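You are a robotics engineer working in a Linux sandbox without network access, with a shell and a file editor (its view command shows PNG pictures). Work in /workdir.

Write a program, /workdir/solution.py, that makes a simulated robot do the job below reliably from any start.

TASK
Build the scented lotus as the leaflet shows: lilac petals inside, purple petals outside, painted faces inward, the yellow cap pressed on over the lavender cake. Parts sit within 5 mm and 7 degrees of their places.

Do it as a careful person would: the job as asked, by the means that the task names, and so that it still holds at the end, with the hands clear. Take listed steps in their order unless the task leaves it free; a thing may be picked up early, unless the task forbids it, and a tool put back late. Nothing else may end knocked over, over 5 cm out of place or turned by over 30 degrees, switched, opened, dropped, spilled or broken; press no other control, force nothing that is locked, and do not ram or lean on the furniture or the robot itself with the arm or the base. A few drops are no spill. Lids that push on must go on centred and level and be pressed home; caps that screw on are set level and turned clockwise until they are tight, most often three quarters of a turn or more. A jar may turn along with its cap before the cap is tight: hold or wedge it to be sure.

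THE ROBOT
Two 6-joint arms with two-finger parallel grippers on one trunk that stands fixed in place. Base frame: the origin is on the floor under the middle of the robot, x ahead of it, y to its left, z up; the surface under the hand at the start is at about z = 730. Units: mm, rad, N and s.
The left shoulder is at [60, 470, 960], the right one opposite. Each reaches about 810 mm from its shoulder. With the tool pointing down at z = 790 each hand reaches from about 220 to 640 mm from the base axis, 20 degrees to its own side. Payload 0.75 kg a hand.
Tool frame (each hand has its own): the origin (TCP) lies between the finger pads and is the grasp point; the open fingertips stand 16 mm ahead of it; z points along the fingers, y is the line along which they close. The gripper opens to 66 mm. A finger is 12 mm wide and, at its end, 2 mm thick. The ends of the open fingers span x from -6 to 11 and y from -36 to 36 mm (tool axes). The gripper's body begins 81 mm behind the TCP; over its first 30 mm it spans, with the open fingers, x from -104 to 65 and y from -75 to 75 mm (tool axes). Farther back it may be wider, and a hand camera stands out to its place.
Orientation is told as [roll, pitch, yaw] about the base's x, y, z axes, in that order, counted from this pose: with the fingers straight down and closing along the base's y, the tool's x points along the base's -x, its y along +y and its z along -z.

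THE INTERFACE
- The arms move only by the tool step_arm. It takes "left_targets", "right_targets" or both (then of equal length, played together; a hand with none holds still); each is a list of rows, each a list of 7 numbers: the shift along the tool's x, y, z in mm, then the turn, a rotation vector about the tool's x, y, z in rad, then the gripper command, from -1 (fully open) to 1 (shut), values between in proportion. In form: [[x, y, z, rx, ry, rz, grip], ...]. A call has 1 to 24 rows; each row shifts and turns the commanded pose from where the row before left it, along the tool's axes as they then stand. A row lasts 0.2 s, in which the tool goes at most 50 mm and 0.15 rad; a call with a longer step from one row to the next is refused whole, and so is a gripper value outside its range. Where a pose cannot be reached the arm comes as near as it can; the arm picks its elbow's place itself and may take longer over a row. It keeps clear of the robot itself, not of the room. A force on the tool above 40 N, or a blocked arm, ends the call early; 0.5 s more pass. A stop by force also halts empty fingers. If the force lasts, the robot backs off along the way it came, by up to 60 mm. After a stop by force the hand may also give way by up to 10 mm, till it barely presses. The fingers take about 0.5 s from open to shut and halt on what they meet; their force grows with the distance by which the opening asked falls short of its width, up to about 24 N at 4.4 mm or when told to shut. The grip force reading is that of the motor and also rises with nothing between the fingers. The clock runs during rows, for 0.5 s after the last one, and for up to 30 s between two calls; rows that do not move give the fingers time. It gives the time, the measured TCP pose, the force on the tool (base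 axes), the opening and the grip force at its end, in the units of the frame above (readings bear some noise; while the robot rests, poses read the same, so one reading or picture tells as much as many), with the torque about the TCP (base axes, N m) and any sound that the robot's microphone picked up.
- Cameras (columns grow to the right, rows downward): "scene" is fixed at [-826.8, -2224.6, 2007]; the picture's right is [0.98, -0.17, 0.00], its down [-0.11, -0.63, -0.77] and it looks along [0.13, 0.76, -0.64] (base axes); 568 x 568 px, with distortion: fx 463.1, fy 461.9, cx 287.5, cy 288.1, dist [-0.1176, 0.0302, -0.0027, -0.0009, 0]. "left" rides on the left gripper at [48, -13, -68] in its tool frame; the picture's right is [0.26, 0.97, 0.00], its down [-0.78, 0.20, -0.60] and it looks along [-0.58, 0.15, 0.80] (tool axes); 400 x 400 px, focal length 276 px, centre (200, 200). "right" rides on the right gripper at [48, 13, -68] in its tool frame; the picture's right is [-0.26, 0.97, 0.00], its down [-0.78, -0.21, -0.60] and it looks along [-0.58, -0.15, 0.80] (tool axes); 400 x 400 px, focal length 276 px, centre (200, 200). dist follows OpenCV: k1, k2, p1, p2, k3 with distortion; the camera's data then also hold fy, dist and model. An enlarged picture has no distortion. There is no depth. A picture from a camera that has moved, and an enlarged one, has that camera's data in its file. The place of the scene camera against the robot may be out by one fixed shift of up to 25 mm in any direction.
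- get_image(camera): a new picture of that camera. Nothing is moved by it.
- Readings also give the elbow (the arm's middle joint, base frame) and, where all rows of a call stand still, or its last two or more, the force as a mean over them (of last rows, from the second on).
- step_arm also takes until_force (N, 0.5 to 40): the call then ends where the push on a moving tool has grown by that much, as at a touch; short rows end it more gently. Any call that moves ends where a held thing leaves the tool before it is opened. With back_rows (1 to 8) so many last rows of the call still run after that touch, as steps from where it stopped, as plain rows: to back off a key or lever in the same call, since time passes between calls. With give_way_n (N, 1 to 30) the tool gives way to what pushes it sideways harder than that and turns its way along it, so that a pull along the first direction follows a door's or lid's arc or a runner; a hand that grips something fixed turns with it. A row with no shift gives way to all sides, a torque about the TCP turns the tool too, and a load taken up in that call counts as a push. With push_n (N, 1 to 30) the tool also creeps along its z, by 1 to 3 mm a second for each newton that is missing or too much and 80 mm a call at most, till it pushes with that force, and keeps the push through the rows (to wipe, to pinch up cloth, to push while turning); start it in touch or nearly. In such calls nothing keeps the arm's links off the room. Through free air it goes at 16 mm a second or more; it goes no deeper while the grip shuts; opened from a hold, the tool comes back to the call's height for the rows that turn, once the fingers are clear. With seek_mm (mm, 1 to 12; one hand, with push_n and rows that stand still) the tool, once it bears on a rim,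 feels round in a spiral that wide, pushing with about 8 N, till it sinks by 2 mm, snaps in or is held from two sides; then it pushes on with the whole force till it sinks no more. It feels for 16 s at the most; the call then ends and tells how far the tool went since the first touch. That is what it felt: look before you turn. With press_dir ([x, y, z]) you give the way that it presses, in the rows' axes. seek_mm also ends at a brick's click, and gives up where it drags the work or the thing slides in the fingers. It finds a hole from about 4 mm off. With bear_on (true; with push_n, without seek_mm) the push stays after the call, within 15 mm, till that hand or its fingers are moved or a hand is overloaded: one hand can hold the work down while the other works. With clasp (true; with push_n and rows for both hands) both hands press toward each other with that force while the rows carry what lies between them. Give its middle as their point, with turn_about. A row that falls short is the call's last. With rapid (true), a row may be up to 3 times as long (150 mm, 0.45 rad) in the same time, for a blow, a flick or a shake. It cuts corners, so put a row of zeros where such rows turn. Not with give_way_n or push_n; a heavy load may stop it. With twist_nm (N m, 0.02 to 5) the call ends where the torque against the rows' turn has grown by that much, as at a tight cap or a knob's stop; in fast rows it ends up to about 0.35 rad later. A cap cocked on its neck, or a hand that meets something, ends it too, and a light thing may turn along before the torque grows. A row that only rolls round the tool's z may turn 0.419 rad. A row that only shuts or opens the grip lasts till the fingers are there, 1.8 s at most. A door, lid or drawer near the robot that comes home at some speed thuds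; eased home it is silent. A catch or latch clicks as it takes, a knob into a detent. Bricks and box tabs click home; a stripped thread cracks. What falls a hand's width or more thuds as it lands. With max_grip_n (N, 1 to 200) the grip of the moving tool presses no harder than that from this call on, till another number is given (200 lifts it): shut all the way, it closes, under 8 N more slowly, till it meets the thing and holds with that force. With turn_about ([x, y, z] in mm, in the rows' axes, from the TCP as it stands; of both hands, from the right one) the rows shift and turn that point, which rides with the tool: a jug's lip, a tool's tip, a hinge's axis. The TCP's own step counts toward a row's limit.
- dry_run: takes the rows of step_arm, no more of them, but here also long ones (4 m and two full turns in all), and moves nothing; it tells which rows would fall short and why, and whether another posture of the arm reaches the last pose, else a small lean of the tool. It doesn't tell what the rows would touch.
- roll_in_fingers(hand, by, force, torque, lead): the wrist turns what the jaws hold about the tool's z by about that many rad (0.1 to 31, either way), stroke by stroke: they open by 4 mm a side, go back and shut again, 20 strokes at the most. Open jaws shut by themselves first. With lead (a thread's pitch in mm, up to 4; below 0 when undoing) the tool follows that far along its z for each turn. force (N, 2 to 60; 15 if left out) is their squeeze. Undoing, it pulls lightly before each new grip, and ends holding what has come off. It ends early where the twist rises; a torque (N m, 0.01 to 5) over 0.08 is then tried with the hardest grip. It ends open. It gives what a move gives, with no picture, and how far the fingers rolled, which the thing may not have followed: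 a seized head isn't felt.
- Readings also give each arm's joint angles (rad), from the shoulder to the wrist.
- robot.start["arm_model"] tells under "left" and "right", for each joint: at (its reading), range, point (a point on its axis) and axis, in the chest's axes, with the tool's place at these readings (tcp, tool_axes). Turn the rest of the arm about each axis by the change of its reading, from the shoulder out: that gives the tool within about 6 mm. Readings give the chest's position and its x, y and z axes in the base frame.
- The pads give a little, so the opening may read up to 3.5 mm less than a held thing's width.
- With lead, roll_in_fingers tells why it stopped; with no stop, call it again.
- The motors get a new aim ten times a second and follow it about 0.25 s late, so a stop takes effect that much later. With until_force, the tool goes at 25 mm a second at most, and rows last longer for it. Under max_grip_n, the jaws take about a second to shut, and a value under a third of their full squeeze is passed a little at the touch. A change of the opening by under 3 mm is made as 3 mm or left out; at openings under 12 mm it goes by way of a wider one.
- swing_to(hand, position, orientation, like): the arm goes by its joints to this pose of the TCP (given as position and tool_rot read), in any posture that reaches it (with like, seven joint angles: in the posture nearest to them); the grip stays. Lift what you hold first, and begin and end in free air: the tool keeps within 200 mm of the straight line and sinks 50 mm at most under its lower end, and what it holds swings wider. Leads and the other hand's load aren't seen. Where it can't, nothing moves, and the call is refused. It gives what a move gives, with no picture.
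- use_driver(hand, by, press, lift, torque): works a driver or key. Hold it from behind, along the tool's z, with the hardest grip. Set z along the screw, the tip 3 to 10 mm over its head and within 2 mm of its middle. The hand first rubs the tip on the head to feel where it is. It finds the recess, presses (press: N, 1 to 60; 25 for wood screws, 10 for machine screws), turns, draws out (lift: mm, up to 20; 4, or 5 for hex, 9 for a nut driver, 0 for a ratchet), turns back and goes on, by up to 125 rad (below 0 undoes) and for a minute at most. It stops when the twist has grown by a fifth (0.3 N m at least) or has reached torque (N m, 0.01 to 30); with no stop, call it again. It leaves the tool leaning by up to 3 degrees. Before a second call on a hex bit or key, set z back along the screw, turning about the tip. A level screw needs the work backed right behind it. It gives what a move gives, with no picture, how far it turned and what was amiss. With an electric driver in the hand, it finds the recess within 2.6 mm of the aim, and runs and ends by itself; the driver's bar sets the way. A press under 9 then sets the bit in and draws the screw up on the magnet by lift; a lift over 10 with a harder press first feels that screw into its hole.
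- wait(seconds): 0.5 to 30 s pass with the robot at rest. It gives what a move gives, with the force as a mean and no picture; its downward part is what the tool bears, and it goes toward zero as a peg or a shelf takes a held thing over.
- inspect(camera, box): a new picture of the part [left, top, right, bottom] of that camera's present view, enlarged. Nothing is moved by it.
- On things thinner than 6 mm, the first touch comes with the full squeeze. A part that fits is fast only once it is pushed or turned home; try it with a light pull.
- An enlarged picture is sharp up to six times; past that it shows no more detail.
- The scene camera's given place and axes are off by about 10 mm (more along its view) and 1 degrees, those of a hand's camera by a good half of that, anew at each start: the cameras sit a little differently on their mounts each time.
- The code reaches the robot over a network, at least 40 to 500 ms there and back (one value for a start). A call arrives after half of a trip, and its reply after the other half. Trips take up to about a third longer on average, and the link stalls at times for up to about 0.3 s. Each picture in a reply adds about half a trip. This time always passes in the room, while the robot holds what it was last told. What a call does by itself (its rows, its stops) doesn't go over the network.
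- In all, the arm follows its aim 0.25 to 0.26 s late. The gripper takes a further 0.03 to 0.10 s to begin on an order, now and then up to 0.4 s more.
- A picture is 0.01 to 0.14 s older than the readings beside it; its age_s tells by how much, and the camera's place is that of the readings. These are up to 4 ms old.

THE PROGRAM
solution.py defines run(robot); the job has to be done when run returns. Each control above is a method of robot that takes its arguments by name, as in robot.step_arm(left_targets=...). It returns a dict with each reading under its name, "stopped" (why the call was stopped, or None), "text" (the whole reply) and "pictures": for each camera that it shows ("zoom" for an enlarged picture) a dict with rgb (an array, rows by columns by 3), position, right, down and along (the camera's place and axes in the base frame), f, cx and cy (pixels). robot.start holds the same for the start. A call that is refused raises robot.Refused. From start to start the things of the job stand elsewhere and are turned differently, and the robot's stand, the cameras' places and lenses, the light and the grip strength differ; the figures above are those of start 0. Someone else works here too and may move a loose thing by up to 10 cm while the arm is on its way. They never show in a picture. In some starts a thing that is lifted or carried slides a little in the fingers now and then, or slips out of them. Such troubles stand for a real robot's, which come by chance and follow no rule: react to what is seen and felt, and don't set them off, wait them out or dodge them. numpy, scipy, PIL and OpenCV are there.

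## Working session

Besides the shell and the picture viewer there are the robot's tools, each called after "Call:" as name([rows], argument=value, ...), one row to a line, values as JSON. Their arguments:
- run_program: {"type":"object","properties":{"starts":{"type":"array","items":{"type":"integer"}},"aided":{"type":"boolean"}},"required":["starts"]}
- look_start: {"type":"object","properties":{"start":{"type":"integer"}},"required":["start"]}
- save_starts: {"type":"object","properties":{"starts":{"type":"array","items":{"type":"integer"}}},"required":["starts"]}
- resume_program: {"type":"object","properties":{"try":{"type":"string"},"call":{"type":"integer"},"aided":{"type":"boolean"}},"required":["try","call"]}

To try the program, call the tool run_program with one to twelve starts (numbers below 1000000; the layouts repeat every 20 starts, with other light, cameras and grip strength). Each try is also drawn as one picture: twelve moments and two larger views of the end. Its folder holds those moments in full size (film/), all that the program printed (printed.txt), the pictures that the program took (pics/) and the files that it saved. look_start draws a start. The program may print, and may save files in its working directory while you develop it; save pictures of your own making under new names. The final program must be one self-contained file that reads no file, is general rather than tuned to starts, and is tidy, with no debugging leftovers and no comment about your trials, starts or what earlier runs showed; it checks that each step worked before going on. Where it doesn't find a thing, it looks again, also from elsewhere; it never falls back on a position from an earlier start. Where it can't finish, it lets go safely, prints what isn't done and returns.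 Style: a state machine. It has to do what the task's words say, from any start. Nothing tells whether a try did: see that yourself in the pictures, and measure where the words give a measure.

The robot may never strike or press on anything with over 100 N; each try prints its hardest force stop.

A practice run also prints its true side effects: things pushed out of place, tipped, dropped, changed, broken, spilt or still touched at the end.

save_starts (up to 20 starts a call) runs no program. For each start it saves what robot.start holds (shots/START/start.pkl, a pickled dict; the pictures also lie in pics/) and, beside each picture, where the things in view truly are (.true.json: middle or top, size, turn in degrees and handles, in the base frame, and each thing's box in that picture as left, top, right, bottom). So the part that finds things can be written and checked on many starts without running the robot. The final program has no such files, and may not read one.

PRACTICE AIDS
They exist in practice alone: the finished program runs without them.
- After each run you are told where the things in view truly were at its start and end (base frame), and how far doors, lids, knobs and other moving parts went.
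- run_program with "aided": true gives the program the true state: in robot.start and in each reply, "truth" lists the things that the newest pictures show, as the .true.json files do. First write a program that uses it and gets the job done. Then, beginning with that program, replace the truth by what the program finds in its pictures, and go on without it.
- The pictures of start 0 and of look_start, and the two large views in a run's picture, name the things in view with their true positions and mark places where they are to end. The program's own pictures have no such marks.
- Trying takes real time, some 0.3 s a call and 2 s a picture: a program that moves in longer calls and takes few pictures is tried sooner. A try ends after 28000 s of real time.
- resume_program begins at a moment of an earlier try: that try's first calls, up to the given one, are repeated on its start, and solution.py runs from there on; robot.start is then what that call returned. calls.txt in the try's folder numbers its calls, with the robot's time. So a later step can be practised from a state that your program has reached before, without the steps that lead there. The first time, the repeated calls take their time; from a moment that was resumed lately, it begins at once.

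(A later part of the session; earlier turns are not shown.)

Call:
run_program(starts=[263,258,277,266,267,269,271,274,275,276,260,261])

```text
start 263: the program ran to its end; ended at 1374 s after 652 calls; force stops 0; side effects: none; picture: runs/057_start263/film.png
truly, at the start (base frame, mm): scent cup middle [288.0, 85.0, 752.0], turned 139.0 degrees; lavender cake middle [363.0, 182.0, 754.0], turned 166.0 degrees; lilac petal middle [308.0, 255.0, 810.0], turned -90.0 degrees; lilac petal middle [368.0, 292.0, 810.0], turned -90.0 degrees; lilac petal middle [428.0, 329.0, 810.0], turned -90.0 degrees; lilac petal middle [488.0, 366.0, 810.0], turned -90.0 degrees; lilac petal middle [548.0, 403.0, 810.0], turned -90.0 degrees; purple petal middle [301.0, -195.0, 825.0], turned -90.0 degrees; purple petal middle [361.0, -232.0, 825.0], turned -90.0 degrees; purple petal middle [421.0, -269.0, 825.0], turned -90.0 degrees; purple petal middle [481.0, -306.0, 825.0], turned -90.0 degrees; purple petal middle [541.0, -343.0, 825.0], turned -90.0 degrees; flower heart cap middle [575.0, -206.0, 754.0], turned -27.0 degrees; lotus base middle [465.0, 30.0, 764.0], turned -90.0 degrees; grey craft board middle [430.0, 30.0, 744.0], turned -90.0 degrees
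truly, at the end (base frame, mm): scent cup middle [462.0, 23.0, 776.0], turned 162.0 degrees; lilac petal middle [417.0, 55.0, 833.0], turned 54.0 degrees; lilac petal middle [418.0, -9.0, 833.0], turned 126.0 degrees; lilac petal middle [479.0, -28.0, 833.0], turned -162.0 degrees; lilac petal middle [517.0, 24.0, 833.0], turned -90.0 degrees; lilac petal middle [479.0, 76.0, 833.0], turned -18.0 degrees; purple petal middle [348.0, 23.0, 835.0], turned 90.0 degrees; purple petal middle [426.0, 131.0, 835.0], turned 18.0 degrees; purple petal middle [553.0, 91.0, 835.0], turned -54.0 degrees; purple petal middle [555.0, -42.0, 835.0], turned -126.0 degrees; purple petal middle [428.0, -85.0, 835.0], turned 162.0 degrees; flower heart cap middle [462.0, 23.0, 798.0], turned -18.0 degrees
The lotus is built.
last: 650 == stop purple petal t=1366 built 13

start 258: the program ran to its end; ended at 1559 s after 653 calls; force stops 0; side effects: none; picture: runs/057_start258/film.png
truly, at the start (base frame, mm): scent cup middle [362.0, 400.0, 752.0], turned 72.0 degrees; lavender cake middle [556.0, 298.0, 754.0], turned -143.0 degrees; lilac petal middle [308.0, 255.0, 810.0], turned -90.0 degrees; lilac petal middle [368.0, 292.0, 810.0], turned -90.0 degrees; lilac petal middle [428.0, 329.0, 810.0], turned -90.0 degrees; lilac petal middle [488.0, 366.0, 810.0], turned -90.0 degrees; lilac petal middle [548.0, 403.0, 810.0], turned -90.0 degrees; purple petal middle [301.0, -195.0, 825.0], turned -90.0 degrees; purple petal middle [361.0, -232.0, 825.0], turned -90.0 degrees; purple petal middle [421.0, -269.0, 825.0], turned -90.0 degrees; purple petal middle [481.0, -306.0, 825.0], turned -90.0 degrees; purple petal middle [541.0, -343.0, 825.0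], turned -90.0 degrees; flower heart cap middle [371.0, -134.0, 754.0], turned -21.0 degrees; grey craft board middle [430.0, 30.0, 744.0], turned -90.0 degrees; lotus base middle [465.0, 30.0, 764.0], turned -90.0 degrees
truly, at the end (base frame, mm): scent cup middle [463.0, 22.0, 776.0], turned -180.0 degrees; lilac petal middle [419.0, 54.0, 833.0], turned 54.0 degrees; lilac petal middle [419.0, -11.0, 833.0], turned 126.0 degrees; lilac petal middle [480.0, -30.0, 833.0], turned -162.0 degrees; lilac petal middle [518.0, 22.0, 833.0], turned -90.0 degrees; lilac petal middle [480.0, 74.0, 833.0], turned -18.0 degrees; purple petal middle [349.0, 21.0, 835.0], turned 90.0 degrees; purple petal middle [427.0, 130.0, 835.0], turned 18.0 degrees; purple petal middle [554.0, 89.0, 835.0], turned -54.0 degrees; purple petal middle [555.0, -44.0, 835.0], turned -126.0 degrees; purple petal middle [429.0, -86.0, 835.0], turned 162.0 degrees; flower heart cap middle [463.0, 22.0, 798.0], turned 137.0 degrees
The lotus is built.
last: 651 == stop purple petal t=1550 built 13

start 277: the program ran to its end; ended at 1674 s after 797 calls; force stops 0; side effects: none; picture: runs/057_start277/film.png
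truly, at the start (base frame, mm): scent cup middle [455.0, 505.0, 752.0], turned 65.0 degrees; lavender cake middle [588.0, 440.0, 754.0], turned -130.0 degrees; lilac petal middle [358.0, 355.0, 810.0], turned -90.0 degrees; lilac petal middle [418.0, 392.0, 810.0], turned -90.0 degrees; lilac petal middle [478.0, 429.0, 810.0], turned -90.0 degrees; lilac petal middle [538.0, 466.0, 810.0], turned -90.0 degrees; lilac petal middle [598.0, 503.0, 810.0], turned -90.0 degrees; purple petal middle [351.0, -95.0, 825.0], turned -90.0 degrees; purple petal middle [411.0, -132.0, 825.0], turned -90.0 degrees; purple petal middle [471.0, -169.0, 825.0], turned -90.0 degrees; purple petal middle [531.0, -206.0, 825.0], turned -90.0 degrees; purple petal middle [591.0, -243.0, 825.0], turned -90.0 degrees; flower heart cap middle [313.0, -8.0, 754.0], turned -107.0 degrees; grey craft board middle [480.0, 130.0, 744.0], turned -90.0 degrees; lotus base middle [515.0, 130.0, 764.0], turned -90.0 degrees
truly, at the end (base frame, mm): scent cup middle [504.0, 96.0, 776.0], turned 179.0 degrees; lilac petal middle [459.0, 128.0, 833.0], turned 54.0 degrees; lilac petal middle [459.0, 64.0, 833.0], turned 126.0 degrees; lilac petal middle [521.0, 44.0, 833.0], turned -162.0 degrees; lilac petal middle [559.0, 96.0, 833.0], turned -90.0 degrees; lilac petal middle [521.0, 148.0, 833.0], turned -18.0 degrees; purple petal middle [390.0, 96.0, 835.0], turned 90.0 degrees; purple petal middle [469.0, 204.0, 835.0], turned 18.0 degrees; purple petal middle [596.0, 163.0, 835.0], turned -54.0 degrees; purple petal middle [596.0, 29.0, 835.0], turned -126.0 degrees; purple petal middle [469.0, -12.0, 835.0], turned 162.0 degrees; flower heart cap middle [504.0, 96.0, 798.0], turned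 -45.0 degrees
Setback: the base is not in view
The lotus is built.
last: 795 == stop purple petal t=1665 built 13

start 266: the program ran to its end; ended at 1350 s after 699 calls; force stops 0; side effects: none; picture: runs/057_start266/film.png
truly, at the start (base frame, mm): scent cup middle [518.0, 260.0, 752.0], turned -35.0 degrees; lavender cake middle [654.0, 215.0, 754.0], turned -48.0 degrees; lilac petal middle [408.0, 255.0, 810.0], turned -90.0 degrees; lilac petal middle [468.0, 292.0, 810.0], turned -90.0 degrees; lilac petal middle [528.0, 329.0, 810.0], turned -90.0 degrees; lilac petal middle [588.0, 366.0, 810.0], turned -90.0 degrees; lilac petal middle [648.0, 403.0, 810.0], turned -90.0 degrees; purple petal middle [401.0, -195.0, 825.0], turned -90.0 degrees; purple petal middle [461.0, -232.0, 825.0], turned -90.0 degrees; purple petal middle [521.0, -269.0, 825.0], turned -90.0 degrees; purple petal middle [581.0, -306.0, 825.0], turned -90.0 degrees; purple petal middle [641.0, -343.0, 825.0], turned -90.0 degrees; flower heart cap middle [562.0, 186.0, 754.0], turned -30.0 degrees; grey craft board middle [530.0, 30.0, 744.0], turned -90.0 degrees; lotus base middle [565.0, 30.0, 764.0], turned -90.0 degrees
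truly, at the end (base frame, mm): scent cup middle [566.0, 25.0, 776.0], turned 153.0 degrees; lilac petal middle [521.0, 58.0, 833.0], turned 53.0 degrees; lilac petal middle [520.0, -6.0, 833.0], turned 125.0 degrees; lilac petal middle [581.0, -27.0, 833.0], turned -163.0 degrees; lilac petal middle [620.0, 24.0, 833.0], turned -91.0 degrees; lilac petal middle [583.0, 77.0, 833.0], turned -19.0 degrees; purple petal middle [451.0, 26.0, 835.0], turned 89.0 degrees; purple petal middle [531.0, 133.0, 835.0], turned 17.0 degrees; purple petal middle [657.0, 91.0, 835.0], turned -55.0 degrees; purple petal middle [656.0, -43.0, 835.0], turned -127.0 degrees; purple petal middle [529.0, -83.0, 835.0], turned 161.0 degrees; flower heart cap middle [566.0, 25.0, 798.0], turned 19.0 degrees
Setback: the scent cup is not between the fingers
The lotus is built.
last: 697 == stop purple petal t=1342 built 13

start 267: the program ran to its end; ended at 1532 s after 740 calls; force stops 0; side effects: none; picture: runs/057_start267/film.png
truly, at the start (base frame, mm): scent cup middle [329.0, 434.0, 752.0], turned 54.0 degrees; lavender cake middle [593.0, 223.0, 754.0], turned 37.0 degrees; lilac petal middle [308.0, 305.0, 810.0], turned -90.0 degrees; lilac petal middle [368.0, 342.0, 810.0], turned -90.0 degrees; lilac petal middle [428.0, 379.0, 810.0], turned -90.0 degrees; lilac petal middle [488.0, 416.0, 810.0], turned -90.0 degrees; lilac petal middle [548.0, 453.0, 810.0], turned -90.0 degrees; purple petal middle [301.0, -145.0, 825.0], turned -90.0 degrees; purple petal middle [361.0, -182.0, 825.0], turned -90.0 degrees; purple petal middle [421.0, -219.0, 825.0], turned -90.0 degrees; purple petal middle [481.0, -256.0, 825.0], turned -90.0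 degrees; purple petal middle [541.0, -293.0, 825.0], turned -90.0 degrees; flower heart cap middle [550.0, -208.0, 754.0], turned -3.0 degrees; lotus base middle [465.0, 80.0, 764.0], turned -90.0 degrees; grey craft board middle [430.0, 80.0, 744.0], turned -90.0 degrees; scented lotus leaflet middle [745.0, 56.0, 863.0], turned -89.0 degrees
truly, at the end (base frame, mm): scent cup middle [464.0, 78.0, 776.0], turned -43.0 degrees; lilac petal middle [419.0, 110.0, 833.0], turned 54.0 degrees; lilac petal middle [419.0, 46.0, 833.0], turned 126.0 degrees; lilac petal middle [480.0, 26.0, 833.0], turned -162.0 degrees; lilac petal middle [518.0, 78.0, 833.0], turned -90.0 degrees; lilac petal middle [481.0, 130.0, 833.0], turned -18.0 degrees; purple petal middle [350.0, 78.0, 835.0], turned 90.0 degrees; purple petal middle [428.0, 186.0, 835.0], turned 18.0 degrees; purple petal middle [555.0, 145.0, 835.0], turned -54.0 degrees; purple petal middle [555.0, 11.0, 835.0], turned -126.0 degrees; purple petal middle [429.0, -30.0, 835.0], turned 162.0 degrees; flower heart cap middle [464.0, 78.0, 798.0], turned 130.0 degrees
The lotus is built.
last: 738 == stop purple petal t=1524 built 13

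start 269: the program ran to its end; ended at 1440 s after 667 calls; force stops 0; side effects: none; picture: runs/057_start269/film.png
truly, at the start (base frame, mm): scent cup middle [399.0, 386.0, 752.0], turned 84.0 degrees; lavender cake middle [495.0, 474.0, 745.0], turned -6.0 degrees; lilac petal middle [358.0, 255.0, 810.0], turned -90.0 degrees; lilac petal middle [418.0, 292.0, 810.0], turned -90.0 degrees; lilac petal middle [478.0, 329.0, 810.0], turned -90.0 degrees; lilac petal middle [538.0, 366.0, 810.0], turned -90.0 degrees; lilac petal middle [598.0, 403.0, 810.0], turned -90.0 degrees; purple petal middle [351.0, -195.0, 825.0], turned -90.0 degrees; purple petal middle [411.0, -232.0, 825.0], turned -90.0 degrees; purple petal middle [471.0, -269.0, 825.0], turned -90.0 degrees; purple petal middle [531.0, -306.0, 825.0], turned -90.0 degrees; purple petal middle [591.0, -343.0, 825.0], turned -90.0 degrees; flower heart cap middle [450.0, -136.0, 754.0], turned 36.0 degrees; grey craft board middle [480.0, 30.0, 744.0], turned -90.0 degrees; lotus base middle [515.0, 30.0, 764.0], turned -90.0 degrees
truly, at the end (base frame, mm): scent cup middle [516.0, 24.0, 776.0], turned 119.0 degrees; lilac petal middle [471.0, 56.0, 833.0], turned 54.0 degrees; lilac petal middle [472.0, -9.0, 833.0], turned 126.0 degrees; lilac petal middle [533.0, -28.0, 833.0], turned -162.0 degrees; lilac petal middle [570.0, 23.0, 833.0], turned -90.0 degrees; lilac petal middle [532.0, 76.0, 833.0], turned -18.0 degrees; purple petal middle [402.0, 23.0, 835.0], turned 90.0 degrees; purple petal middle [480.0, 131.0, 835.0], turned 18.0 degrees; purple petal middle [607.0, 91.0, 835.0], turned -54.0 degrees; purple petal middle [608.0, -43.0, 835.0],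 turned -126.0 degrees; purple petal middle [481.0, -85.0, 835.0], turned 162.0 degrees; flower heart cap middle [516.0, 24.0, 798.0], turned 149.0 degrees
The lotus is built.
last: 665 == stop purple petal t=1430 built 13

start 271: the program ran to its end; ended at 1424 s after 691 calls; force stops 0; side effects: none; picture: runs/057_start271/film.png
truly, at the start (base frame, mm): scent cup middle [347.0, 142.0, 752.0], turned -92.0 degrees; lavender cake middle [419.0, 289.0, 754.0], turned -6.0 degrees; lilac petal middle [358.0, 305.0, 810.0], turned -90.0 degrees; lilac petal middle [418.0, 342.0, 810.0], turned -90.0 degrees; lilac petal middle [478.0, 379.0, 810.0], turned -90.0 degrees; lilac petal middle [538.0, 416.0, 810.0], turned -90.0 degrees; lilac petal middle [598.0, 453.0, 810.0], turned -90.0 degrees; purple petal middle [351.0, -145.0, 825.0], turned -90.0 degrees; purple petal middle [411.0, -182.0, 825.0], turned -90.0 degrees; purple petal middle [471.0, -219.0, 825.0], turned -90.0 degrees; purple petal middle [531.0, -256.0, 825.0], turned -90.0 degrees; purple petal middle [591.0, -293.0, 825.0], turned -90.0 degrees; flower heart cap middle [582.0, -189.0, 754.0], turned 171.0 degrees; grey craft board middle [480.0, 80.0, 744.0], turned -90.0 degrees; lotus base middle [515.0, 80.0, 764.0], turned -90.0 degrees
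truly, at the end (base frame, mm): scent cup middle [515.0, 76.0, 776.0], turned 131.0 degrees; lilac petal middle [471.0, 108.0, 833.0], turned 54.0 degrees; lilac petal middle [471.0, 44.0, 833.0], turned 126.0 degrees; lilac petal middle [532.0, 24.0, 833.0], turned -162.0 degrees; lilac petal middle [570.0, 76.0, 833.0], turned -90.0 degrees; lilac petal middle [532.0, 128.0, 833.0], turned -18.0 degrees; purple petal middle [401.0, 76.0, 835.0], turned 90.0 degrees; purple petal middle [480.0, 184.0, 835.0], turned 18.0 degrees; purple petal middle [607.0, 143.0, 835.0], turned -54.0 degrees; purple petal middle [607.0, 9.0, 835.0], turned -126.0 degrees; purple petal middle [480.0, -32.0, 835.0], turned 162.0 degrees; flower heart cap middle [515.0, 76.0, 798.0], turned -87.0 degrees
The lotus is built.
last: 689 == stop purple petal t=1415 built 13

start 274: the program ran to its end; ended at 1517 s after 706 calls; force stops 0; side effects: none; picture: runs/057_start274/film.png
truly, at the start (base frame, mm): scent cup middle [525.0, 261.0, 752.0], turned 78.0 degrees; lavender cake middle [730.0, 375.0, 745.0], turned 96.0 degrees; lilac petal middle [408.0, 255.0, 810.0], turned -90.0 degrees; lilac petal middle [468.0, 292.0, 810.0], turned -90.0 degrees; lilac petal middle [528.0, 329.0, 810.0], turned -90.0 degrees; lilac petal middle [588.0, 366.0, 810.0], turned -90.0 degrees; lilac petal middle [648.0, 403.0, 810.0], turned -90.0 degrees; purple petal middle [401.0, -195.0, 825.0], turned -90.0 degrees; purple petal middle [461.0, -232.0, 825.0], turned -90.0 degrees; purple petal middle [521.0, -269.0, 825.0], turned -90.0 degrees; purple petal middle [581.0, -306.0, 825.0], turned -90.0 degrees; purple petal middle [641.0, -343.0, 825.0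], turned -90.0 degrees; flower heart cap middle [589.0, -140.0, 754.0], turned -51.0 degrees; grey craft board middle [530.0, 30.0, 744.0], turned -90.0 degrees; lotus base middle [565.0, 30.0, 764.0], turned -90.0 degrees
truly, at the end (base frame, mm): scent cup middle [566.0, 23.0, 776.0], turned -86.0 degrees; lilac petal middle [521.0, -9.0, 833.0], turned 126.0 degrees; lilac petal middle [583.0, -29.0, 833.0], turned -162.0 degrees; lilac petal middle [621.0, 23.0, 833.0], turned -90.0 degrees; lilac petal middle [583.0, 75.0, 833.0], turned -18.0 degrees; lilac petal middle [522.0, 55.0, 833.0], turned 54.0 degrees; purple petal middle [452.0, 23.0, 835.0], turned 90.0 degrees; purple petal middle [531.0, 131.0, 835.0], turned 18.0 degrees; purple petal middle [658.0, 89.0, 835.0], turned -54.0 degrees; purple petal middle [658.0, -44.0, 835.0], turned -126.0 degrees; purple petal middle [531.0, -85.0, 835.0], turned 162.0 degrees; flower heart cap middle [566.0, 23.0, 798.0], turned 28.0 degrees
The lotus is built.
last: 704 == stop purple petal t=1508 built 13

start 275: the program ran to its end; ended at 1543 s after 691 calls; force stops 0; side effects: none; picture: runs/057_start275/film.png
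truly, at the start (base frame, mm): scent cup middle [581.0, 316.0, 752.0], turned -86.0 degrees; lavender cake middle [504.0, 431.0, 754.0], turned -22.0 degrees; lilac petal middle [308.0, 255.0, 810.0], turned -90.0 degrees; lilac petal middle [368.0, 292.0, 810.0], turned -90.0 degrees; lilac petal middle [428.0, 329.0, 810.0], turned -90.0 degrees; lilac petal middle [488.0, 366.0, 810.0], turned -90.0 degrees; lilac petal middle [548.0, 403.0, 810.0], turned -90.0 degrees; purple petal middle [301.0, -195.0, 825.0], turned -90.0 degrees; purple petal middle [361.0, -232.0, 825.0], turned -90.0 degrees; purple petal middle [421.0, -269.0, 825.0], turned -90.0 degrees; purple petal middle [481.0, -306.0, 825.0], turned -90.0 degrees; purple petal middle [541.0, -343.0, 825.0], turned -90.0 degrees; flower heart cap middle [477.0, -169.0, 754.0], turned -175.0 degrees; lotus base middle [465.0, 30.0, 764.0], turned -90.0 degrees; grey craft board middle [430.0, 30.0, 744.0], turned -90.0 degrees; scented lotus leaflet middle [726.0, 2.0, 863.0], turned -90.0 degrees
truly, at the end (base frame, mm): scent cup middle [463.0, 25.0, 776.0], turned 154.0 degrees; lilac petal middle [419.0, 57.0, 833.0], turned 54.0 degrees; lilac petal middle [419.0, -8.0, 833.0], turned 126.0 degrees; lilac petal middle [480.0, -28.0, 833.0], turned -162.0 degrees; lilac petal middle [518.0, 24.0, 833.0], turned -90.0 degrees; lilac petal middle [481.0, 76.0, 833.0], turned -18.0 degrees; purple petal middle [350.0, 24.0, 835.0], turned 90.0 degrees; purple petal middle [428.0, 132.0, 835.0], turned 18.0 degrees; purple petal middle [555.0, 91.0, 835.0], turned -54.0 degrees; purple petal middle [556.0, -42.0, 835.0], turned -126.0 degrees; purple petal middle [429.0, -84.0, 835.0],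 turned 162.0 degrees; flower heart cap middle [463.0, 25.0, 798.0], turned 77.0 degrees
The lotus is built.
last: 689 == stop purple petal t=1535 built 13

start 276: the program ran to its end; ended at 1368 s after 650 calls; force stops 0; side effects: none; picture: runs/057_start276/film.png
truly, at the start (base frame, mm): scent cup middle [353.0, -134.0, 752.0], turned 170.0 degrees; lavender cake middle [539.0, 278.0, 754.0], turned -149.0 degrees; lilac petal middle [308.0, 255.0, 810.0], turned -90.0 degrees; lilac petal middle [368.0, 292.0, 810.0], turned -90.0 degrees; lilac petal middle [428.0, 329.0, 810.0], turned -90.0 degrees; lilac petal middle [488.0, 366.0, 810.0], turned -90.0 degrees; lilac petal middle [548.0, 403.0, 810.0], turned -90.0 degrees; purple petal middle [301.0, -195.0, 825.0], turned -90.0 degrees; purple petal middle [361.0, -232.0, 825.0], turned -90.0 degrees; purple petal middle [421.0, -269.0, 825.0], turned -90.0 degrees; purple petal middle [481.0, -306.0, 825.0], turned -90.0 degrees; purple petal middle [541.0, -343.0, 825.0], turned -90.0 degrees; flower heart cap middle [362.0, -347.0, 754.0], turned 93.0 degrees; lotus base middle [465.0, 30.0, 764.0], turned -90.0 degrees; grey craft board middle [430.0, 30.0, 744.0], turned -90.0 degrees
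truly, at the end (base frame, mm): scent cup middle [466.0, 25.0, 776.0], turned -31.0 degrees; lilac petal middle [421.0, 57.0, 833.0], turned 54.0 degrees; lilac petal middle [420.0, -7.0, 833.0], turned 126.0 degrees; lilac petal middle [482.0, -28.0, 833.0], turned -162.0 degrees; lilac petal middle [520.0, 24.0, 833.0], turned -90.0 degrees; lilac petal middle [483.0, 76.0, 833.0], turned -18.0 degrees; purple petal middle [351.0, 25.0, 835.0], turned 90.0 degrees; purple petal middle [430.0, 133.0, 835.0], turned 18.0 degrees; purple petal middle [557.0, 91.0, 835.0], turned -54.0 degrees; purple petal middle [557.0, -42.0, 835.0], turned -126.0 degrees; purple petal middle [430.0, -83.0, 835.0], turned 162.0 degrees; flower heart cap middle [466.0, 25.0, 798.0], turned 31.0 degrees
The lotus is built.
last: 648 == stop purple petal t=1360 built 13

start 260: the program ran to its end; ended at 1712 s after 721 calls; force stops 0; side effects: none; picture: runs/057_start260/film.png
truly, at the start (base frame, mm): scent cup middle [455.0, 189.0, 752.0], turned 164.0 degrees; lavender cake middle [514.0, 219.0, 754.0], turned 73.0 degrees; lilac petal middle [308.0, 255.0, 810.0], turned -90.0 degrees; lilac petal middle [368.0, 292.0, 810.0], turned -90.0 degrees; lilac petal middle [428.0, 329.0, 810.0], turned -90.0 degrees; lilac petal middle [488.0, 366.0, 810.0], turned -90.0 degrees; lilac petal middle [548.0, 403.0, 810.0], turned -90.0 degrees; purple petal middle [301.0, -195.0, 825.0], turned -90.0 degrees; purple petal middle [361.0, -232.0, 825.0], turned -90.0 degrees; purple petal middle [421.0, -269.0, 825.0], turned -90.0 degrees; purple petal middle [481.0, -306.0, 825.0], turned -90.0 degrees; purple petal middle [541.0, -343.0, 825.0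], turned -90.0 degrees; flower heart cap middle [329.0, -321.0, 754.0], turned -47.0 degrees; lotus base middle [465.0, 30.0, 764.0], turned -90.0 degrees; grey craft board middle [430.0, 30.0, 744.0], turned -90.0 degrees
truly, at the end (base frame, mm): scent cup middle [461.0, 27.0, 776.0], turned -3.0 degrees; lilac petal middle [416.0, 58.0, 833.0], turned 55.0 degrees; lilac petal middle [417.0, -6.0, 833.0], turned 127.0 degrees; lilac petal middle [478.0, -26.0, 833.0], turned -161.0 degrees; lilac petal middle [516.0, 28.0, 833.0], turned -89.0 degrees; lilac petal middle [476.0, 79.0, 833.0], turned -17.0 degrees; purple petal middle [347.0, 24.0, 835.0], turned 91.0 degrees; purple petal middle [424.0, 134.0, 835.0], turned 19.0 degrees; purple petal middle [552.0, 95.0, 835.0], turned -53.0 degrees; purple petal middle [554.0, -39.0, 835.0], turned -125.0 degrees; purple petal middle [428.0, -82.0, 835.0], turned 163.0 degrees; flower heart cap middle [461.0, 27.0, 798.0], turned -102.0 degrees
The lotus is built.
last: 719 == stop purple petal t=1702 built 13

start 261: the program ran to its end; ended at 1321 s after 680 calls; force stops 0; side effects: none; picture: runs/057_start261/film.png
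truly, at the start (base frame, mm): scent cup middle [314.0, 340.0, 752.0], turned -128.0 degrees; lavender cake middle [349.0, 220.0, 754.0], turned -21.0 degrees; lilac petal middle [308.0, 255.0, 810.0], turned -90.0 degrees; lilac petal middle [368.0, 292.0, 810.0], turned -90.0 degrees; lilac petal middle [428.0, 329.0, 810.0], turned -90.0 degrees; lilac petal middle [488.0, 366.0, 810.0], turned -90.0 degrees; lilac petal middle [548.0, 403.0, 810.0], turned -90.0 degrees; purple petal middle [301.0, -195.0, 825.0], turned -90.0 degrees; purple petal middle [361.0, -232.0, 825.0], turned -90.0 degrees; purple petal middle [421.0, -269.0, 825.0], turned -90.0 degrees; purple petal middle [481.0, -306.0, 825.0], turned -90.0 degrees; purple petal middle [541.0, -343.0, 825.0], turned -90.0 degrees; flower heart cap middle [465.0, -132.0, 754.0], turned -61.0 degrees; lotus base middle [465.0, 30.0, 764.0], turned -90.0 degrees; grey craft board middle [430.0, 30.0, 744.0], turned -90.0 degrees
truly, at the end (base frame, mm): scent cup middle [462.0, 27.0, 776.0], turned -43.0 degrees; lilac petal middle [417.0, 59.0, 833.0], turned 54.0 degrees; lilac petal middle [417.0, -5.0, 833.0], turned 126.0 degrees; lilac petal middle [479.0, -25.0, 833.0], turned -162.0 degrees; lilac petal middle [517.0, 28.0, 833.0], turned -90.0 degrees; lilac petal middle [479.0, 79.0, 833.0], turned -18.0 degrees; purple petal middle [348.0, 27.0, 835.0], turned 90.0 degrees; purple petal middle [426.0, 135.0, 835.0], turned 18.0 degrees; purple petal middle [553.0, 95.0, 835.0], turned -54.0 degrees; purple petal middle [554.0, -39.0, 835.0], turned -126.0 degrees; purple petal middle [428.0, -81.0, 835.0], turned 162.0 degrees; flower heart cap middle [462.0, 27.0, 798.0], turned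 -86.0 degrees
The lotus is built.
last: 678 == stop purple petal t=1314 built 13
```

```bash
cd /workdir && ls runs | tail -15 && grep -n "base now\|stroke" runs/057_start277/trace.txt | head -60
```

```text
056_start252
056_start253
056_start257
057_start258
057_start260
057_start261
057_start263
057_start266
057_start267
057_start269
057_start271
057_start274
057_start275
057_start276
057_start277
141:204 stroke left [ 0.1 -0.4 -0.9] [-0.3  0.9 -0.4] 3.10
148:216 base now [  3.   -0.4   0.    0.    0.  -42.8]
151:217 stroke left [ 0.  0. -1.] [-0.3 -1.  -0. ] 2.48
158:230 base now [ -6.3  -0.6   0.    0.    0.  -71.6]
206:278 stroke left [ 0.4 -0.  -0.9] [-0.9  0.  -0.4] 3.11
213:292 base now [   0.8    2.1    0.    -0.    -0.  -114.4]
216:293 stroke left [-0.  0. -1.] [ 0.8 -0.6 -0. ] 2.49
223:306 base now [  -7.8   -0.4    0.    -0.    -0.  -143.7]
260:344 stroke left [ 0.1  0.4 -0.9] [-0.3 -0.9 -0.4] 3.15
267:356 base now [ -3.5 -10.8   0.    0.    0.  172.7]
270:357 stroke left [-0. -0. -1.] [ 0.8  0.6 -0. ] 2.41
277:370 base now [ -7.8  -2.    0.    0.    0.  144.4]
314:409 stroke left [-0.3  0.2 -0.9] [ 0.8 -0.5 -0.4] 3.15
321:423 base now [  1.8  -1.5   0.    0.    0.  100.7]
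324:424 stroke left [ 0.1 -0.2 -1. ] [ 0.3 -0.9  0.2] 2.77
331:436 base now [-11.    1.4   0.    0.    0.   72.3]
403:514 stroke left [ 0.1 -0.4 -0.9] [-0.3  0.9 -0.4] 2.99
410:526 base now [  1.1  -4.5   0.    0.    0.  115.1]
413:527 stroke left [-0.3  0.2 -0.9] [ 0.8 -0.5 -0.4] 2.94
420:540 base now [ -4.3   7.1   0.    0.    0.  144. ]
457:581 stroke left [-0.3 -0.2 -0.9] [ 0.8  0.5 -0.4] 3.02
464:594 base now [   7.     6.7    0.    -0.    -0.  -172.8]
467:595 stroke left [ 0.1  0.4 -0.9] [-0.3 -0.9 -0.4] 2.88
474:610 base now [   1.4    6.3    0.    -0.    -0.  -143.4]
511:652 stroke left [-0.3  0.2 -0.9] [ 0.8 -0.5 -0.4] 2.99
518:664 base now [   4.2   -2.8    0.    -0.    -0.  -100.4]
521:667 stroke right [-0.4  0.3 -0.8] [ 0.7 -0.5 -0.5] 3.09
527:678 base now [-21.9 -54.2   0.    0.    0.  -79.9]
564:719 stroke left [ 0.1  0.4 -0.9] [-0.3 -0.9 -0.4] 8.09
571:731 base now [-26.8 -52.9   0.    0.    0.  -32.6]
574:734 stroke right [ 0.1  0.4 -0.9] [-0.3 -0.9 -0.4] 5.54
581:747 base now [-10.8 -34.1   0.    0.    0.   -0. ]
```

```bash
cd /workdir && wc -l src/* && cat src/h_plan.py
```

```text
   161 src/a_geo.py
   165 src/b_vis.py
   226 src/c_parts.py
    90 src/d_rig.py
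   363 src/e_arm.py
   172 src/f_cell.py
   124 src/g_find.py
   301 src/h_plan.py
   242 src/i_sense.py
   711 src/j_job.py
    68 src/x_dbg.py
  2623 total


# ---------------------------------------------------------------- planning

LEAST_ROOM = 3.0
PETAL_OPENING, SOCKET_OPENING = 34.0, 46.0
BASE_DRAG = 7.0    # force with which the base is drawn over the board
BASE_PRESS = 7.0   # pressed down, the sliding base shakes its petals less


@dataclass(frozen=True)
class Handling:
    """How a kind of part is gripped and fitted. Heights count from the part's underside."""
    hold: float        # height of the finger pads on the part
    width: float       # its width there
    squeeze: float     # grip force
    travel: float      # how far it goes in after it meets its mouth
    push: float        # force that seats it
    let_go: float      # how far the fingers open to let it go


HANDLING = {
    CUP: Handling(18.5, 42.0, 15, 10.6, 4, 7),
    CAKE: Handling(26.0, 30.0, 4, 20.0, 0, 13),
    CAP: Handling(13.0, 47.0, 20, 6.0, 28, 11),
    LILAC: Handling(LILAC.length - 75, 4.0, 200, 20.0, 8, 11),
    PURPLE: Handling(PURPLE.length - 75, 4.0, 200, 20.0, 8, 11),
}
SEATS = {CUP: shift(0, 0, 24), CAKE: shift(0, 0, 30), CAP: shift(0, 0, 44)}
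PETAL_SEATS = [socket @ shift(0, 0, -HANDLING[LILAC].travel) for socket in BASE.sockets]


def proper_seats(model):
    return [SEATS[model]] if model in SEATS else PETAL_SEATS[model is PURPLE::2]


@dataclass
class Grasp:
    """A way for an arm to hold a part, with the turns that leave the part looking the same when taken and when put."""
    arm: Arm
    grip: np.ndarray   # the tool's pose on the part
    width: float
    opening: float
    by_faces: bool = False
    take: np.ndarray = None
    put: np.ndarray = None
    cost: float = 0.0


@dataclass
class Goal:
    """Where a part is to go: a seat on the base or in a holder (both stand at `base`), or else a place on the open board."""
    seat: np.ndarray
    base: np.ndarray = None
    holder: int = None

    @property
    def target(self):
        return self.seat if self.base is None else self.base @ self.seat

    @property
    def on_base(self):
        return self.base is not None and self.holder is None

    def assign(self, part):
        """Notes that the part is here."""
        part.place, part.holder, part.seat = (None, None, self.seat) if self.on_base else (self.target, self.holder, None)


def grip_pose(height, yaw, lean):
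    """The tool pointing down at a point on a part's axis, leaned about the line along which the fingers close."""
    return shift(0, 0, height) @ turn(Z, yaw) @ DOWN @ turn(Y, lean) @ shift(*-PAD)


def upright(pose):
    """The pose with its z axis set plumb, about a point 10 mm up the axis."""
    return about(apply(pose, 10 * Z), swing(pose[:3, 2], Z)) @ pose


def awkwardness(q):
    return 0.2 * abs(q[3]) + 0.05 * abs(q[5]) + 2 * max(0, 0.8 - q[2]) + 2 * max(0, 0.7 - q[4]) + \
        3 * np.maximum(0, 0.15 - np.minimum(q - JOINT_MIN, JOINT_MAX - q)).sum()


def posture_cost(room, postures, ample=25.0, margin=0.0):
    """How awkward and how tight these joint angles are; infinite if any of them cannot be had."""
    if any(q is None or np.minimum(q - JOINT_MIN, JOINT_MAX - q).min() < margin for q in postures):
        return np.inf
    free = min(room(q) for q in postures)
    return np.inf if free < LEAST_ROOM else max(map(awkwardness, postures)) + 4 * max(0, 1 - free / ample) ** 2


def symmetries(model):
    """The turns after which a part looks the same."""
    spins = [turn(Z, rad(a)) for a in range(0, 360, 10 if model in SEATS else 360)]
    return spins + [about(model.middle, np.pi * Y) @ spin for spin in spins if model is CAKE]


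def best_turn(arm, room, turns, pose, grip, ample):
    """The cheapest of a part's turns at which the arm can come down on it, with reach to spare for a tilt: (cost, turn)."""
    options = [(np.inf, None)]
    for spin in turns:
        tool = pose @ spin @ grip
        low = arm.joints_for(tool) if tool[2, 2] < -0.5 and abs(tool[2, 1]) < 0.6 else None
        if low is not None:
            postures = [low, arm.joints_for(lifted(tool, 32)), arm.joints_for(tool @ shift(0, 0, -45))]
            cost = posture_cost(room, postures, ample, 0.04)
            cost += sum(arm.joints_for(tool @ about(PAD, tilt * Y)) is None for tilt in (-0.09, -0.06, -0.03, 0.03, 0.06, 0.09))
            options.append((cost + 1.5 * np.arccos(min(-tool[2, 2], 1)) ** 2 + 6 * tool[2, 1] ** 2, spin))
    return min(options, key=lambda option: option[0])


def edge_grip(model, height, yaw, lean):
    """A grip on the edges of a lying petal, with the fingers' lowest corners level with its underside."""
    clearance = 3 * np.sin(abs(lean)) + 5 * abs(np.cos(lean)) - model.HALF_THICK
    return turn(Z, yaw) @ shift(np.sign(lean) * clearance, 0, 0) @ grip_pose(height, 0, lean)


def side_grips(model, seating):
    """Grips across a part, grouped by its width there. Some can seat it; others serve to lay it down in a better way."""
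    if model not in SEATS:
        heights = [model.waist] if seating else [model.waist, 12, 0.32 * model.length, 0.75 * model.length]
        leans = (50, 56, 62, 68) if seating else (56, 70, 90, 110, 124, -56, -70, -90, -110, -124)
        return {2 * model.half_width(z): [edge_grip(model, z, *way) for way in product((0, np.pi), rad(leans))] for z in heights}
    leans = (10, 20, 28, 36, 44, 52) if seating else (20, 36, 44, 52, 70, 90, 110, 120, 128, 136, 144)
    height = HANDLING[model].hold if seating else model.length / 2
    return {HANDLING[model].width: [grip_pose(height, 0, lean) for lean in rad(np.r_[0, leans, np.negative(leans)])]}


def in_nest(cell, pose):
    """Whether a pose lies in the middle of the base, where the sockets leave the fingers little room."""
    return np.linalg.norm((pose - cell.base)[:2, 3]) < 25


def surroundings(cell, part, pose):
    """What the fingers may come close to at a part in this pose, and how much room they should have otherwise."""
    return ([part, "disc", *(other for other in cell.built() if other.model in SEATS)], 8) if in_nest(cell, pose) else ([part], 25)


def side_takes(cell, part, source, seating):
    """Ways to take a part across its width, best first."""
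    model, takes, turns = part.model, [], symmetries(part.model)
    underside = apply(source, model.points)[:, 2].min() - (0 if model in SEATS else model.HALF_THICK)
    source = lifted(source, max(0, cell.rig.level - underside))
    close, ample = surroundings(cell, part, source)
    for arm, (width, grips) in product(cell.arms.values(), side_grips(model, seating).items()):
        wide, narrow = (width + 9, width + 4.5) if in_nest(cell, source) else (min(width + 19, WIDE_OPEN), width + 8)
        for opening in (wide, narrow):
            room = arm.room(close, opening, alone=True)
            for grip in grips:
                cost, spin = best_turn(arm, room, turns, source, grip, ample)
                if cost < np.inf:
                    cost += 1.5 * (opening < wide) + abs(apply(grip, PAD)[2] - model.middle[2]) / 40
                    takes.append(Grasp(arm, grip, width, opening, take=spin, cost=cost))
    return sorted(takes, key=lambda g: g.cost)


def best_put(cell, part, takes, goal):
    """The best of these grasps for putting the part at the goal, or None."""
    best, (close, ample) = None, surroundings(cell, part, goal.target)
    turns = [spin for spin in symmetries(part.model) if spin[2, 2] > 0]
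    for take in takes:
        if best and take.cost > best.cost:
            break
        cost, spin = best_turn(take.arm, take.arm.room(close, take.width + 4, alone=True), turns, goal.target, take.grip, ample)
        if take.cost + cost < (best.cost if best else np.inf):
            best = replace(take, put=spin, cost=take.cost + cost)
    return best


def free_spots(cell, part):
    """Places on the board, between the holders, with the most room round them."""
    hull = cv2.convexHull(np.float32([pose[:2, 3] for pose in [cell.base, *cell.holders]]))
    spots = floor_grid(cell.base[:3, 3], (200, 400), 20.0).reshape(-1, 3)
    spots = spots[[cv2.pointPolygonTest(hull, tuple(spot[:2]), True) > -10 for spot in spots]]
    rooms = np.linalg.norm(spots[:, None, :2] - cell.obstacles([part])[:, :2], axis=2).min(1)
    return spots[peaks(spots, rooms, 45, 70, 6)]


def resting_poses(cell, part):
    """Poses in which a part can be left on the open board: upright first, then lying."""
    model, spots = part.model, free_spots(cell, part)
    height, rolls = (model.radius, [0]) if model in SEATS else (model.HALF_THICK, [0, np.pi])
    laid = [shift(*spot + height * Z) @ lying(model, rad(a), roll) for spot in spots for a in range(0, 360, 45) for roll in rolls]
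    points = cell.obstacles([part])
    laid = [pose for pose in laid if np.linalg.norm(apply(pose, model.points)[:, None] - points, axis=2).min() > 20]
    return [shift(*spot) for spot in spots if model in SEATS] + laid


def plan_across(cell, part, source, goals, stops=2):
    """A grasp across the part that takes it to one of the goals, else to the first of a few stops on the way there: (grasp, goal)."""
    takes, middle, detours = side_takes(cell, part, source, True), part.model.middle, []
    plans = [(best_put(cell, part, takes, goal), goal) for goal in goals]
    direct = min((plan for plan in plans if plan[0]), key=lambda plan: plan[0].cost, default=None)
    if direct or not stops or not goals:
        return direct
    takes = side_takes(cell, part, source, False) or takes
    for rest in resting_poses(cell, part) if takes else ():
        unchanged = np.linalg.norm(apply(rest, middle) - apply(source, middle)) < 25 and rest[:3, 2] @ source[:3, 2] > 0.95
        grasp = None if unchanged else best_put(cell, part, takes, Goal(rest))
        if grasp and plan_across(cell, part, rest, goals, 0):
            return grasp, Goal(rest)
        if grasp and stops > 1:
            detours.append((grasp, Goal(rest)))
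    detours.sort(key=lambda plan: plan[0].cost)
    return next((plan for plan in detours[:6] if plan_across(cell, part, plan[1].target, goals, stops - 1)), None)


def plan_by_faces(cell, part, goals):
    """The best way to draw a standing petal out by its faces and slide it into one of the goals: (grasp, goal)."""
    handling, plans = HANDLING[part.model], []
    source = cell.pose(part) if part.holder is None else upright(part.place)
    for arm in cell.arms.values():
        at_source, at_target = (arm.room([part], opening, alone=True) for opening in (PETAL_OPENING, 12))
        for yaw, lean in product(rad(np.array([90, -90])), rad(np.array([0, -6, -12, 5]))):
            grip = grip_pose(handling.hold, yaw, lean)
            q = arm.joints_near(source @ grip, apply(source, 10 * Z))
            tilt = np.inf if q is None else np.linalg.norm(gap(source @ grip, cell.rig.tool(arm.hand, q))[3:])
            for goal in goals if tilt < rad(8) else ():
                cost = posture_cost(at_source, [q]) + 10 * tilt + 3 * abs(lean + 0.1)
                cost += posture_cost(at_target, [arm.joints_for(goal.target @ shift(0, 0, z) @ grip) for z in (0, 30, 85)])
                if cost < np.inf:
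                    plans.append((Grasp(arm, grip, handling.width, PETAL_OPENING, True, cost=cost), goal))
    return min(plans, key=lambda plan: plan[0].cost, default=None)


def plan_by_tip(cell, part):
    """The best way to take a seated petal by its faces near the tip, from above or from the side, or None."""
    grasps = []
    for arm in cell.arms.values():
        room = arm.room([part], PETAL_OPENING, alone=True)
        for yaw, lean, depth in product(rad(np.array([90, -90])), rad(np.arange(-110, 111, 5)), (35, 25, 50)):
            grip = grip_pose(part.model.length - depth, yaw, lean)
            tools = [cell.pose(part) @ grip @ shift(x, 0, -z) for x, z in ((-8, 0), (8, 0), (0, -8), (0, 30), (0, 60))]
            cost = posture_cost(room, [arm.joints_for(tool) for tool in tools], margin=0.04) + abs(lean) + abs(depth - 35) / 20
            if cost < np.inf:
                grasps.append(Grasp(arm, grip, HANDLING[part.model].width, PETAL_OPENING, True, cost=cost))
    return min(grasps, key=lambda grasp: grasp.cost, default=None)


def parking_goals(cell, part):
    """The empty outer sockets, either way round."""
    others = [other for other in cell.riders() if other is not part]
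    empty = [seat for seat in proper_seats(PURPLE) if not cell.is_taken(seat, others)]
    return [Goal(seat @ turn(Z, way), cell.base) for seat in empty for way in (0, np.pi)]


def holder_goals(cell, part):
    """The empty holders, either way round, in which an arm can stand a petal that it holds by the edges."""
    empty = set(range(len(cell.holders))) - {other.holder for other in cell.parts}
    goals = [Goal(Holder.SEAT @ turn(Z, way), cell.holders[index], index) for index in empty for way in (0, np.pi)]
    grasps = [Grasp(arm, grip, width, width) for arm in cell.arms.values()
              for width, grips in side_grips(part.model, True).items() for grip in grips]
    return [goal for goal in goals if best_put(cell, part, grasps, goal)]


@dataclass
class Stroke:
    """A move of the base by an arm that holds one of the empty outer sockets: its legs are lists of base poses."""
    arm: Arm
    grip: np.ndarray
    legs: list
    cost: float


def base_legs(start, socket, centre, angle, axle):
    """Turns the base like a trailer, which asks little twist of the fingers: pull, swing about the axle, push back."""
    first = direction(heading(start[:, 0]) + rad(36) * socket)
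    last = rotation(Z * angle) @ first
    ways = np.array([first, last])
    wanted = centre - axle * last - (start[:3, 3] - axle * first)
    pull, push = np.clip(np.linalg.solve(ways @ ways.T + 0.01 * np.eye(2), ways @ wanted), -75, 75)
    pulled = shift(*pull * first) @ start
    swung = [about(pulled[:3, 3] - axle * first, Z * a) @ pulled for a in np.linspace(0, angle, 13)[1:]]

    def straight(pose, way):
        return [shift(*share * way) @ pose for share in np.linspace(0, 1, 7)[1:]]
    return [straight(start, pull * first), swung[:6], swung[6:], straight(swung[-1], push * last)]


def base_strokes(cell, sockets, centre, angle, axle):
    """Ways to turn the base by the angle, or by a part of it, and leave its middle at the centre; best first."""
    strokes = []
    for share in (1, 0.6, 0.35):
        for arm, socket in product(cell.arms.values(), sockets):
            sweeping = arm.room([*cell.riders(), "disc", *range(10)], SOCKET_OPENING, alone=True)
            gripping = arm.room([socket], SOCKET_OPENING, alone=True)
            legs = base_legs(cell.base, socket, centre, np.clip(angle, -rad(85), rad(85)) * share, axle)
            miss = np.linalg.norm(legs[-1][-1][:3, 3] - centre)
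            for yaw, lean in product((0, np.pi), rad(np.array([-30, -20, -10, 0, 10, 20]))):
                grip = BASE.sockets[socket] @ shift(0, 0, -11) @ turn(Y, lean) @ grip_pose(0, yaw, 0)
                cost = posture_cost(gripping, [arm.joints_for(cell.base @ grip @ shift(0, 0, -z)) for z in (0, 25, 50)], margin=0.06)
                if cost < np.inf:
                    tools = [pose @ grip for leg in legs for pose in leg[1::2]]
                    tools.append(tools[-1] @ shift(0, 0, -45))
                    cost += posture_cost(sweeping, [arm.joints_for(tool) for tool in tools], margin=0.06)
                if cost < np.inf:
                    strokes.append(Stroke(arm, grip, legs, cost + abs(lean) + miss / 10))
        if strokes:
            break
    return sorted(strokes, key=lambda s: s.cost)
```

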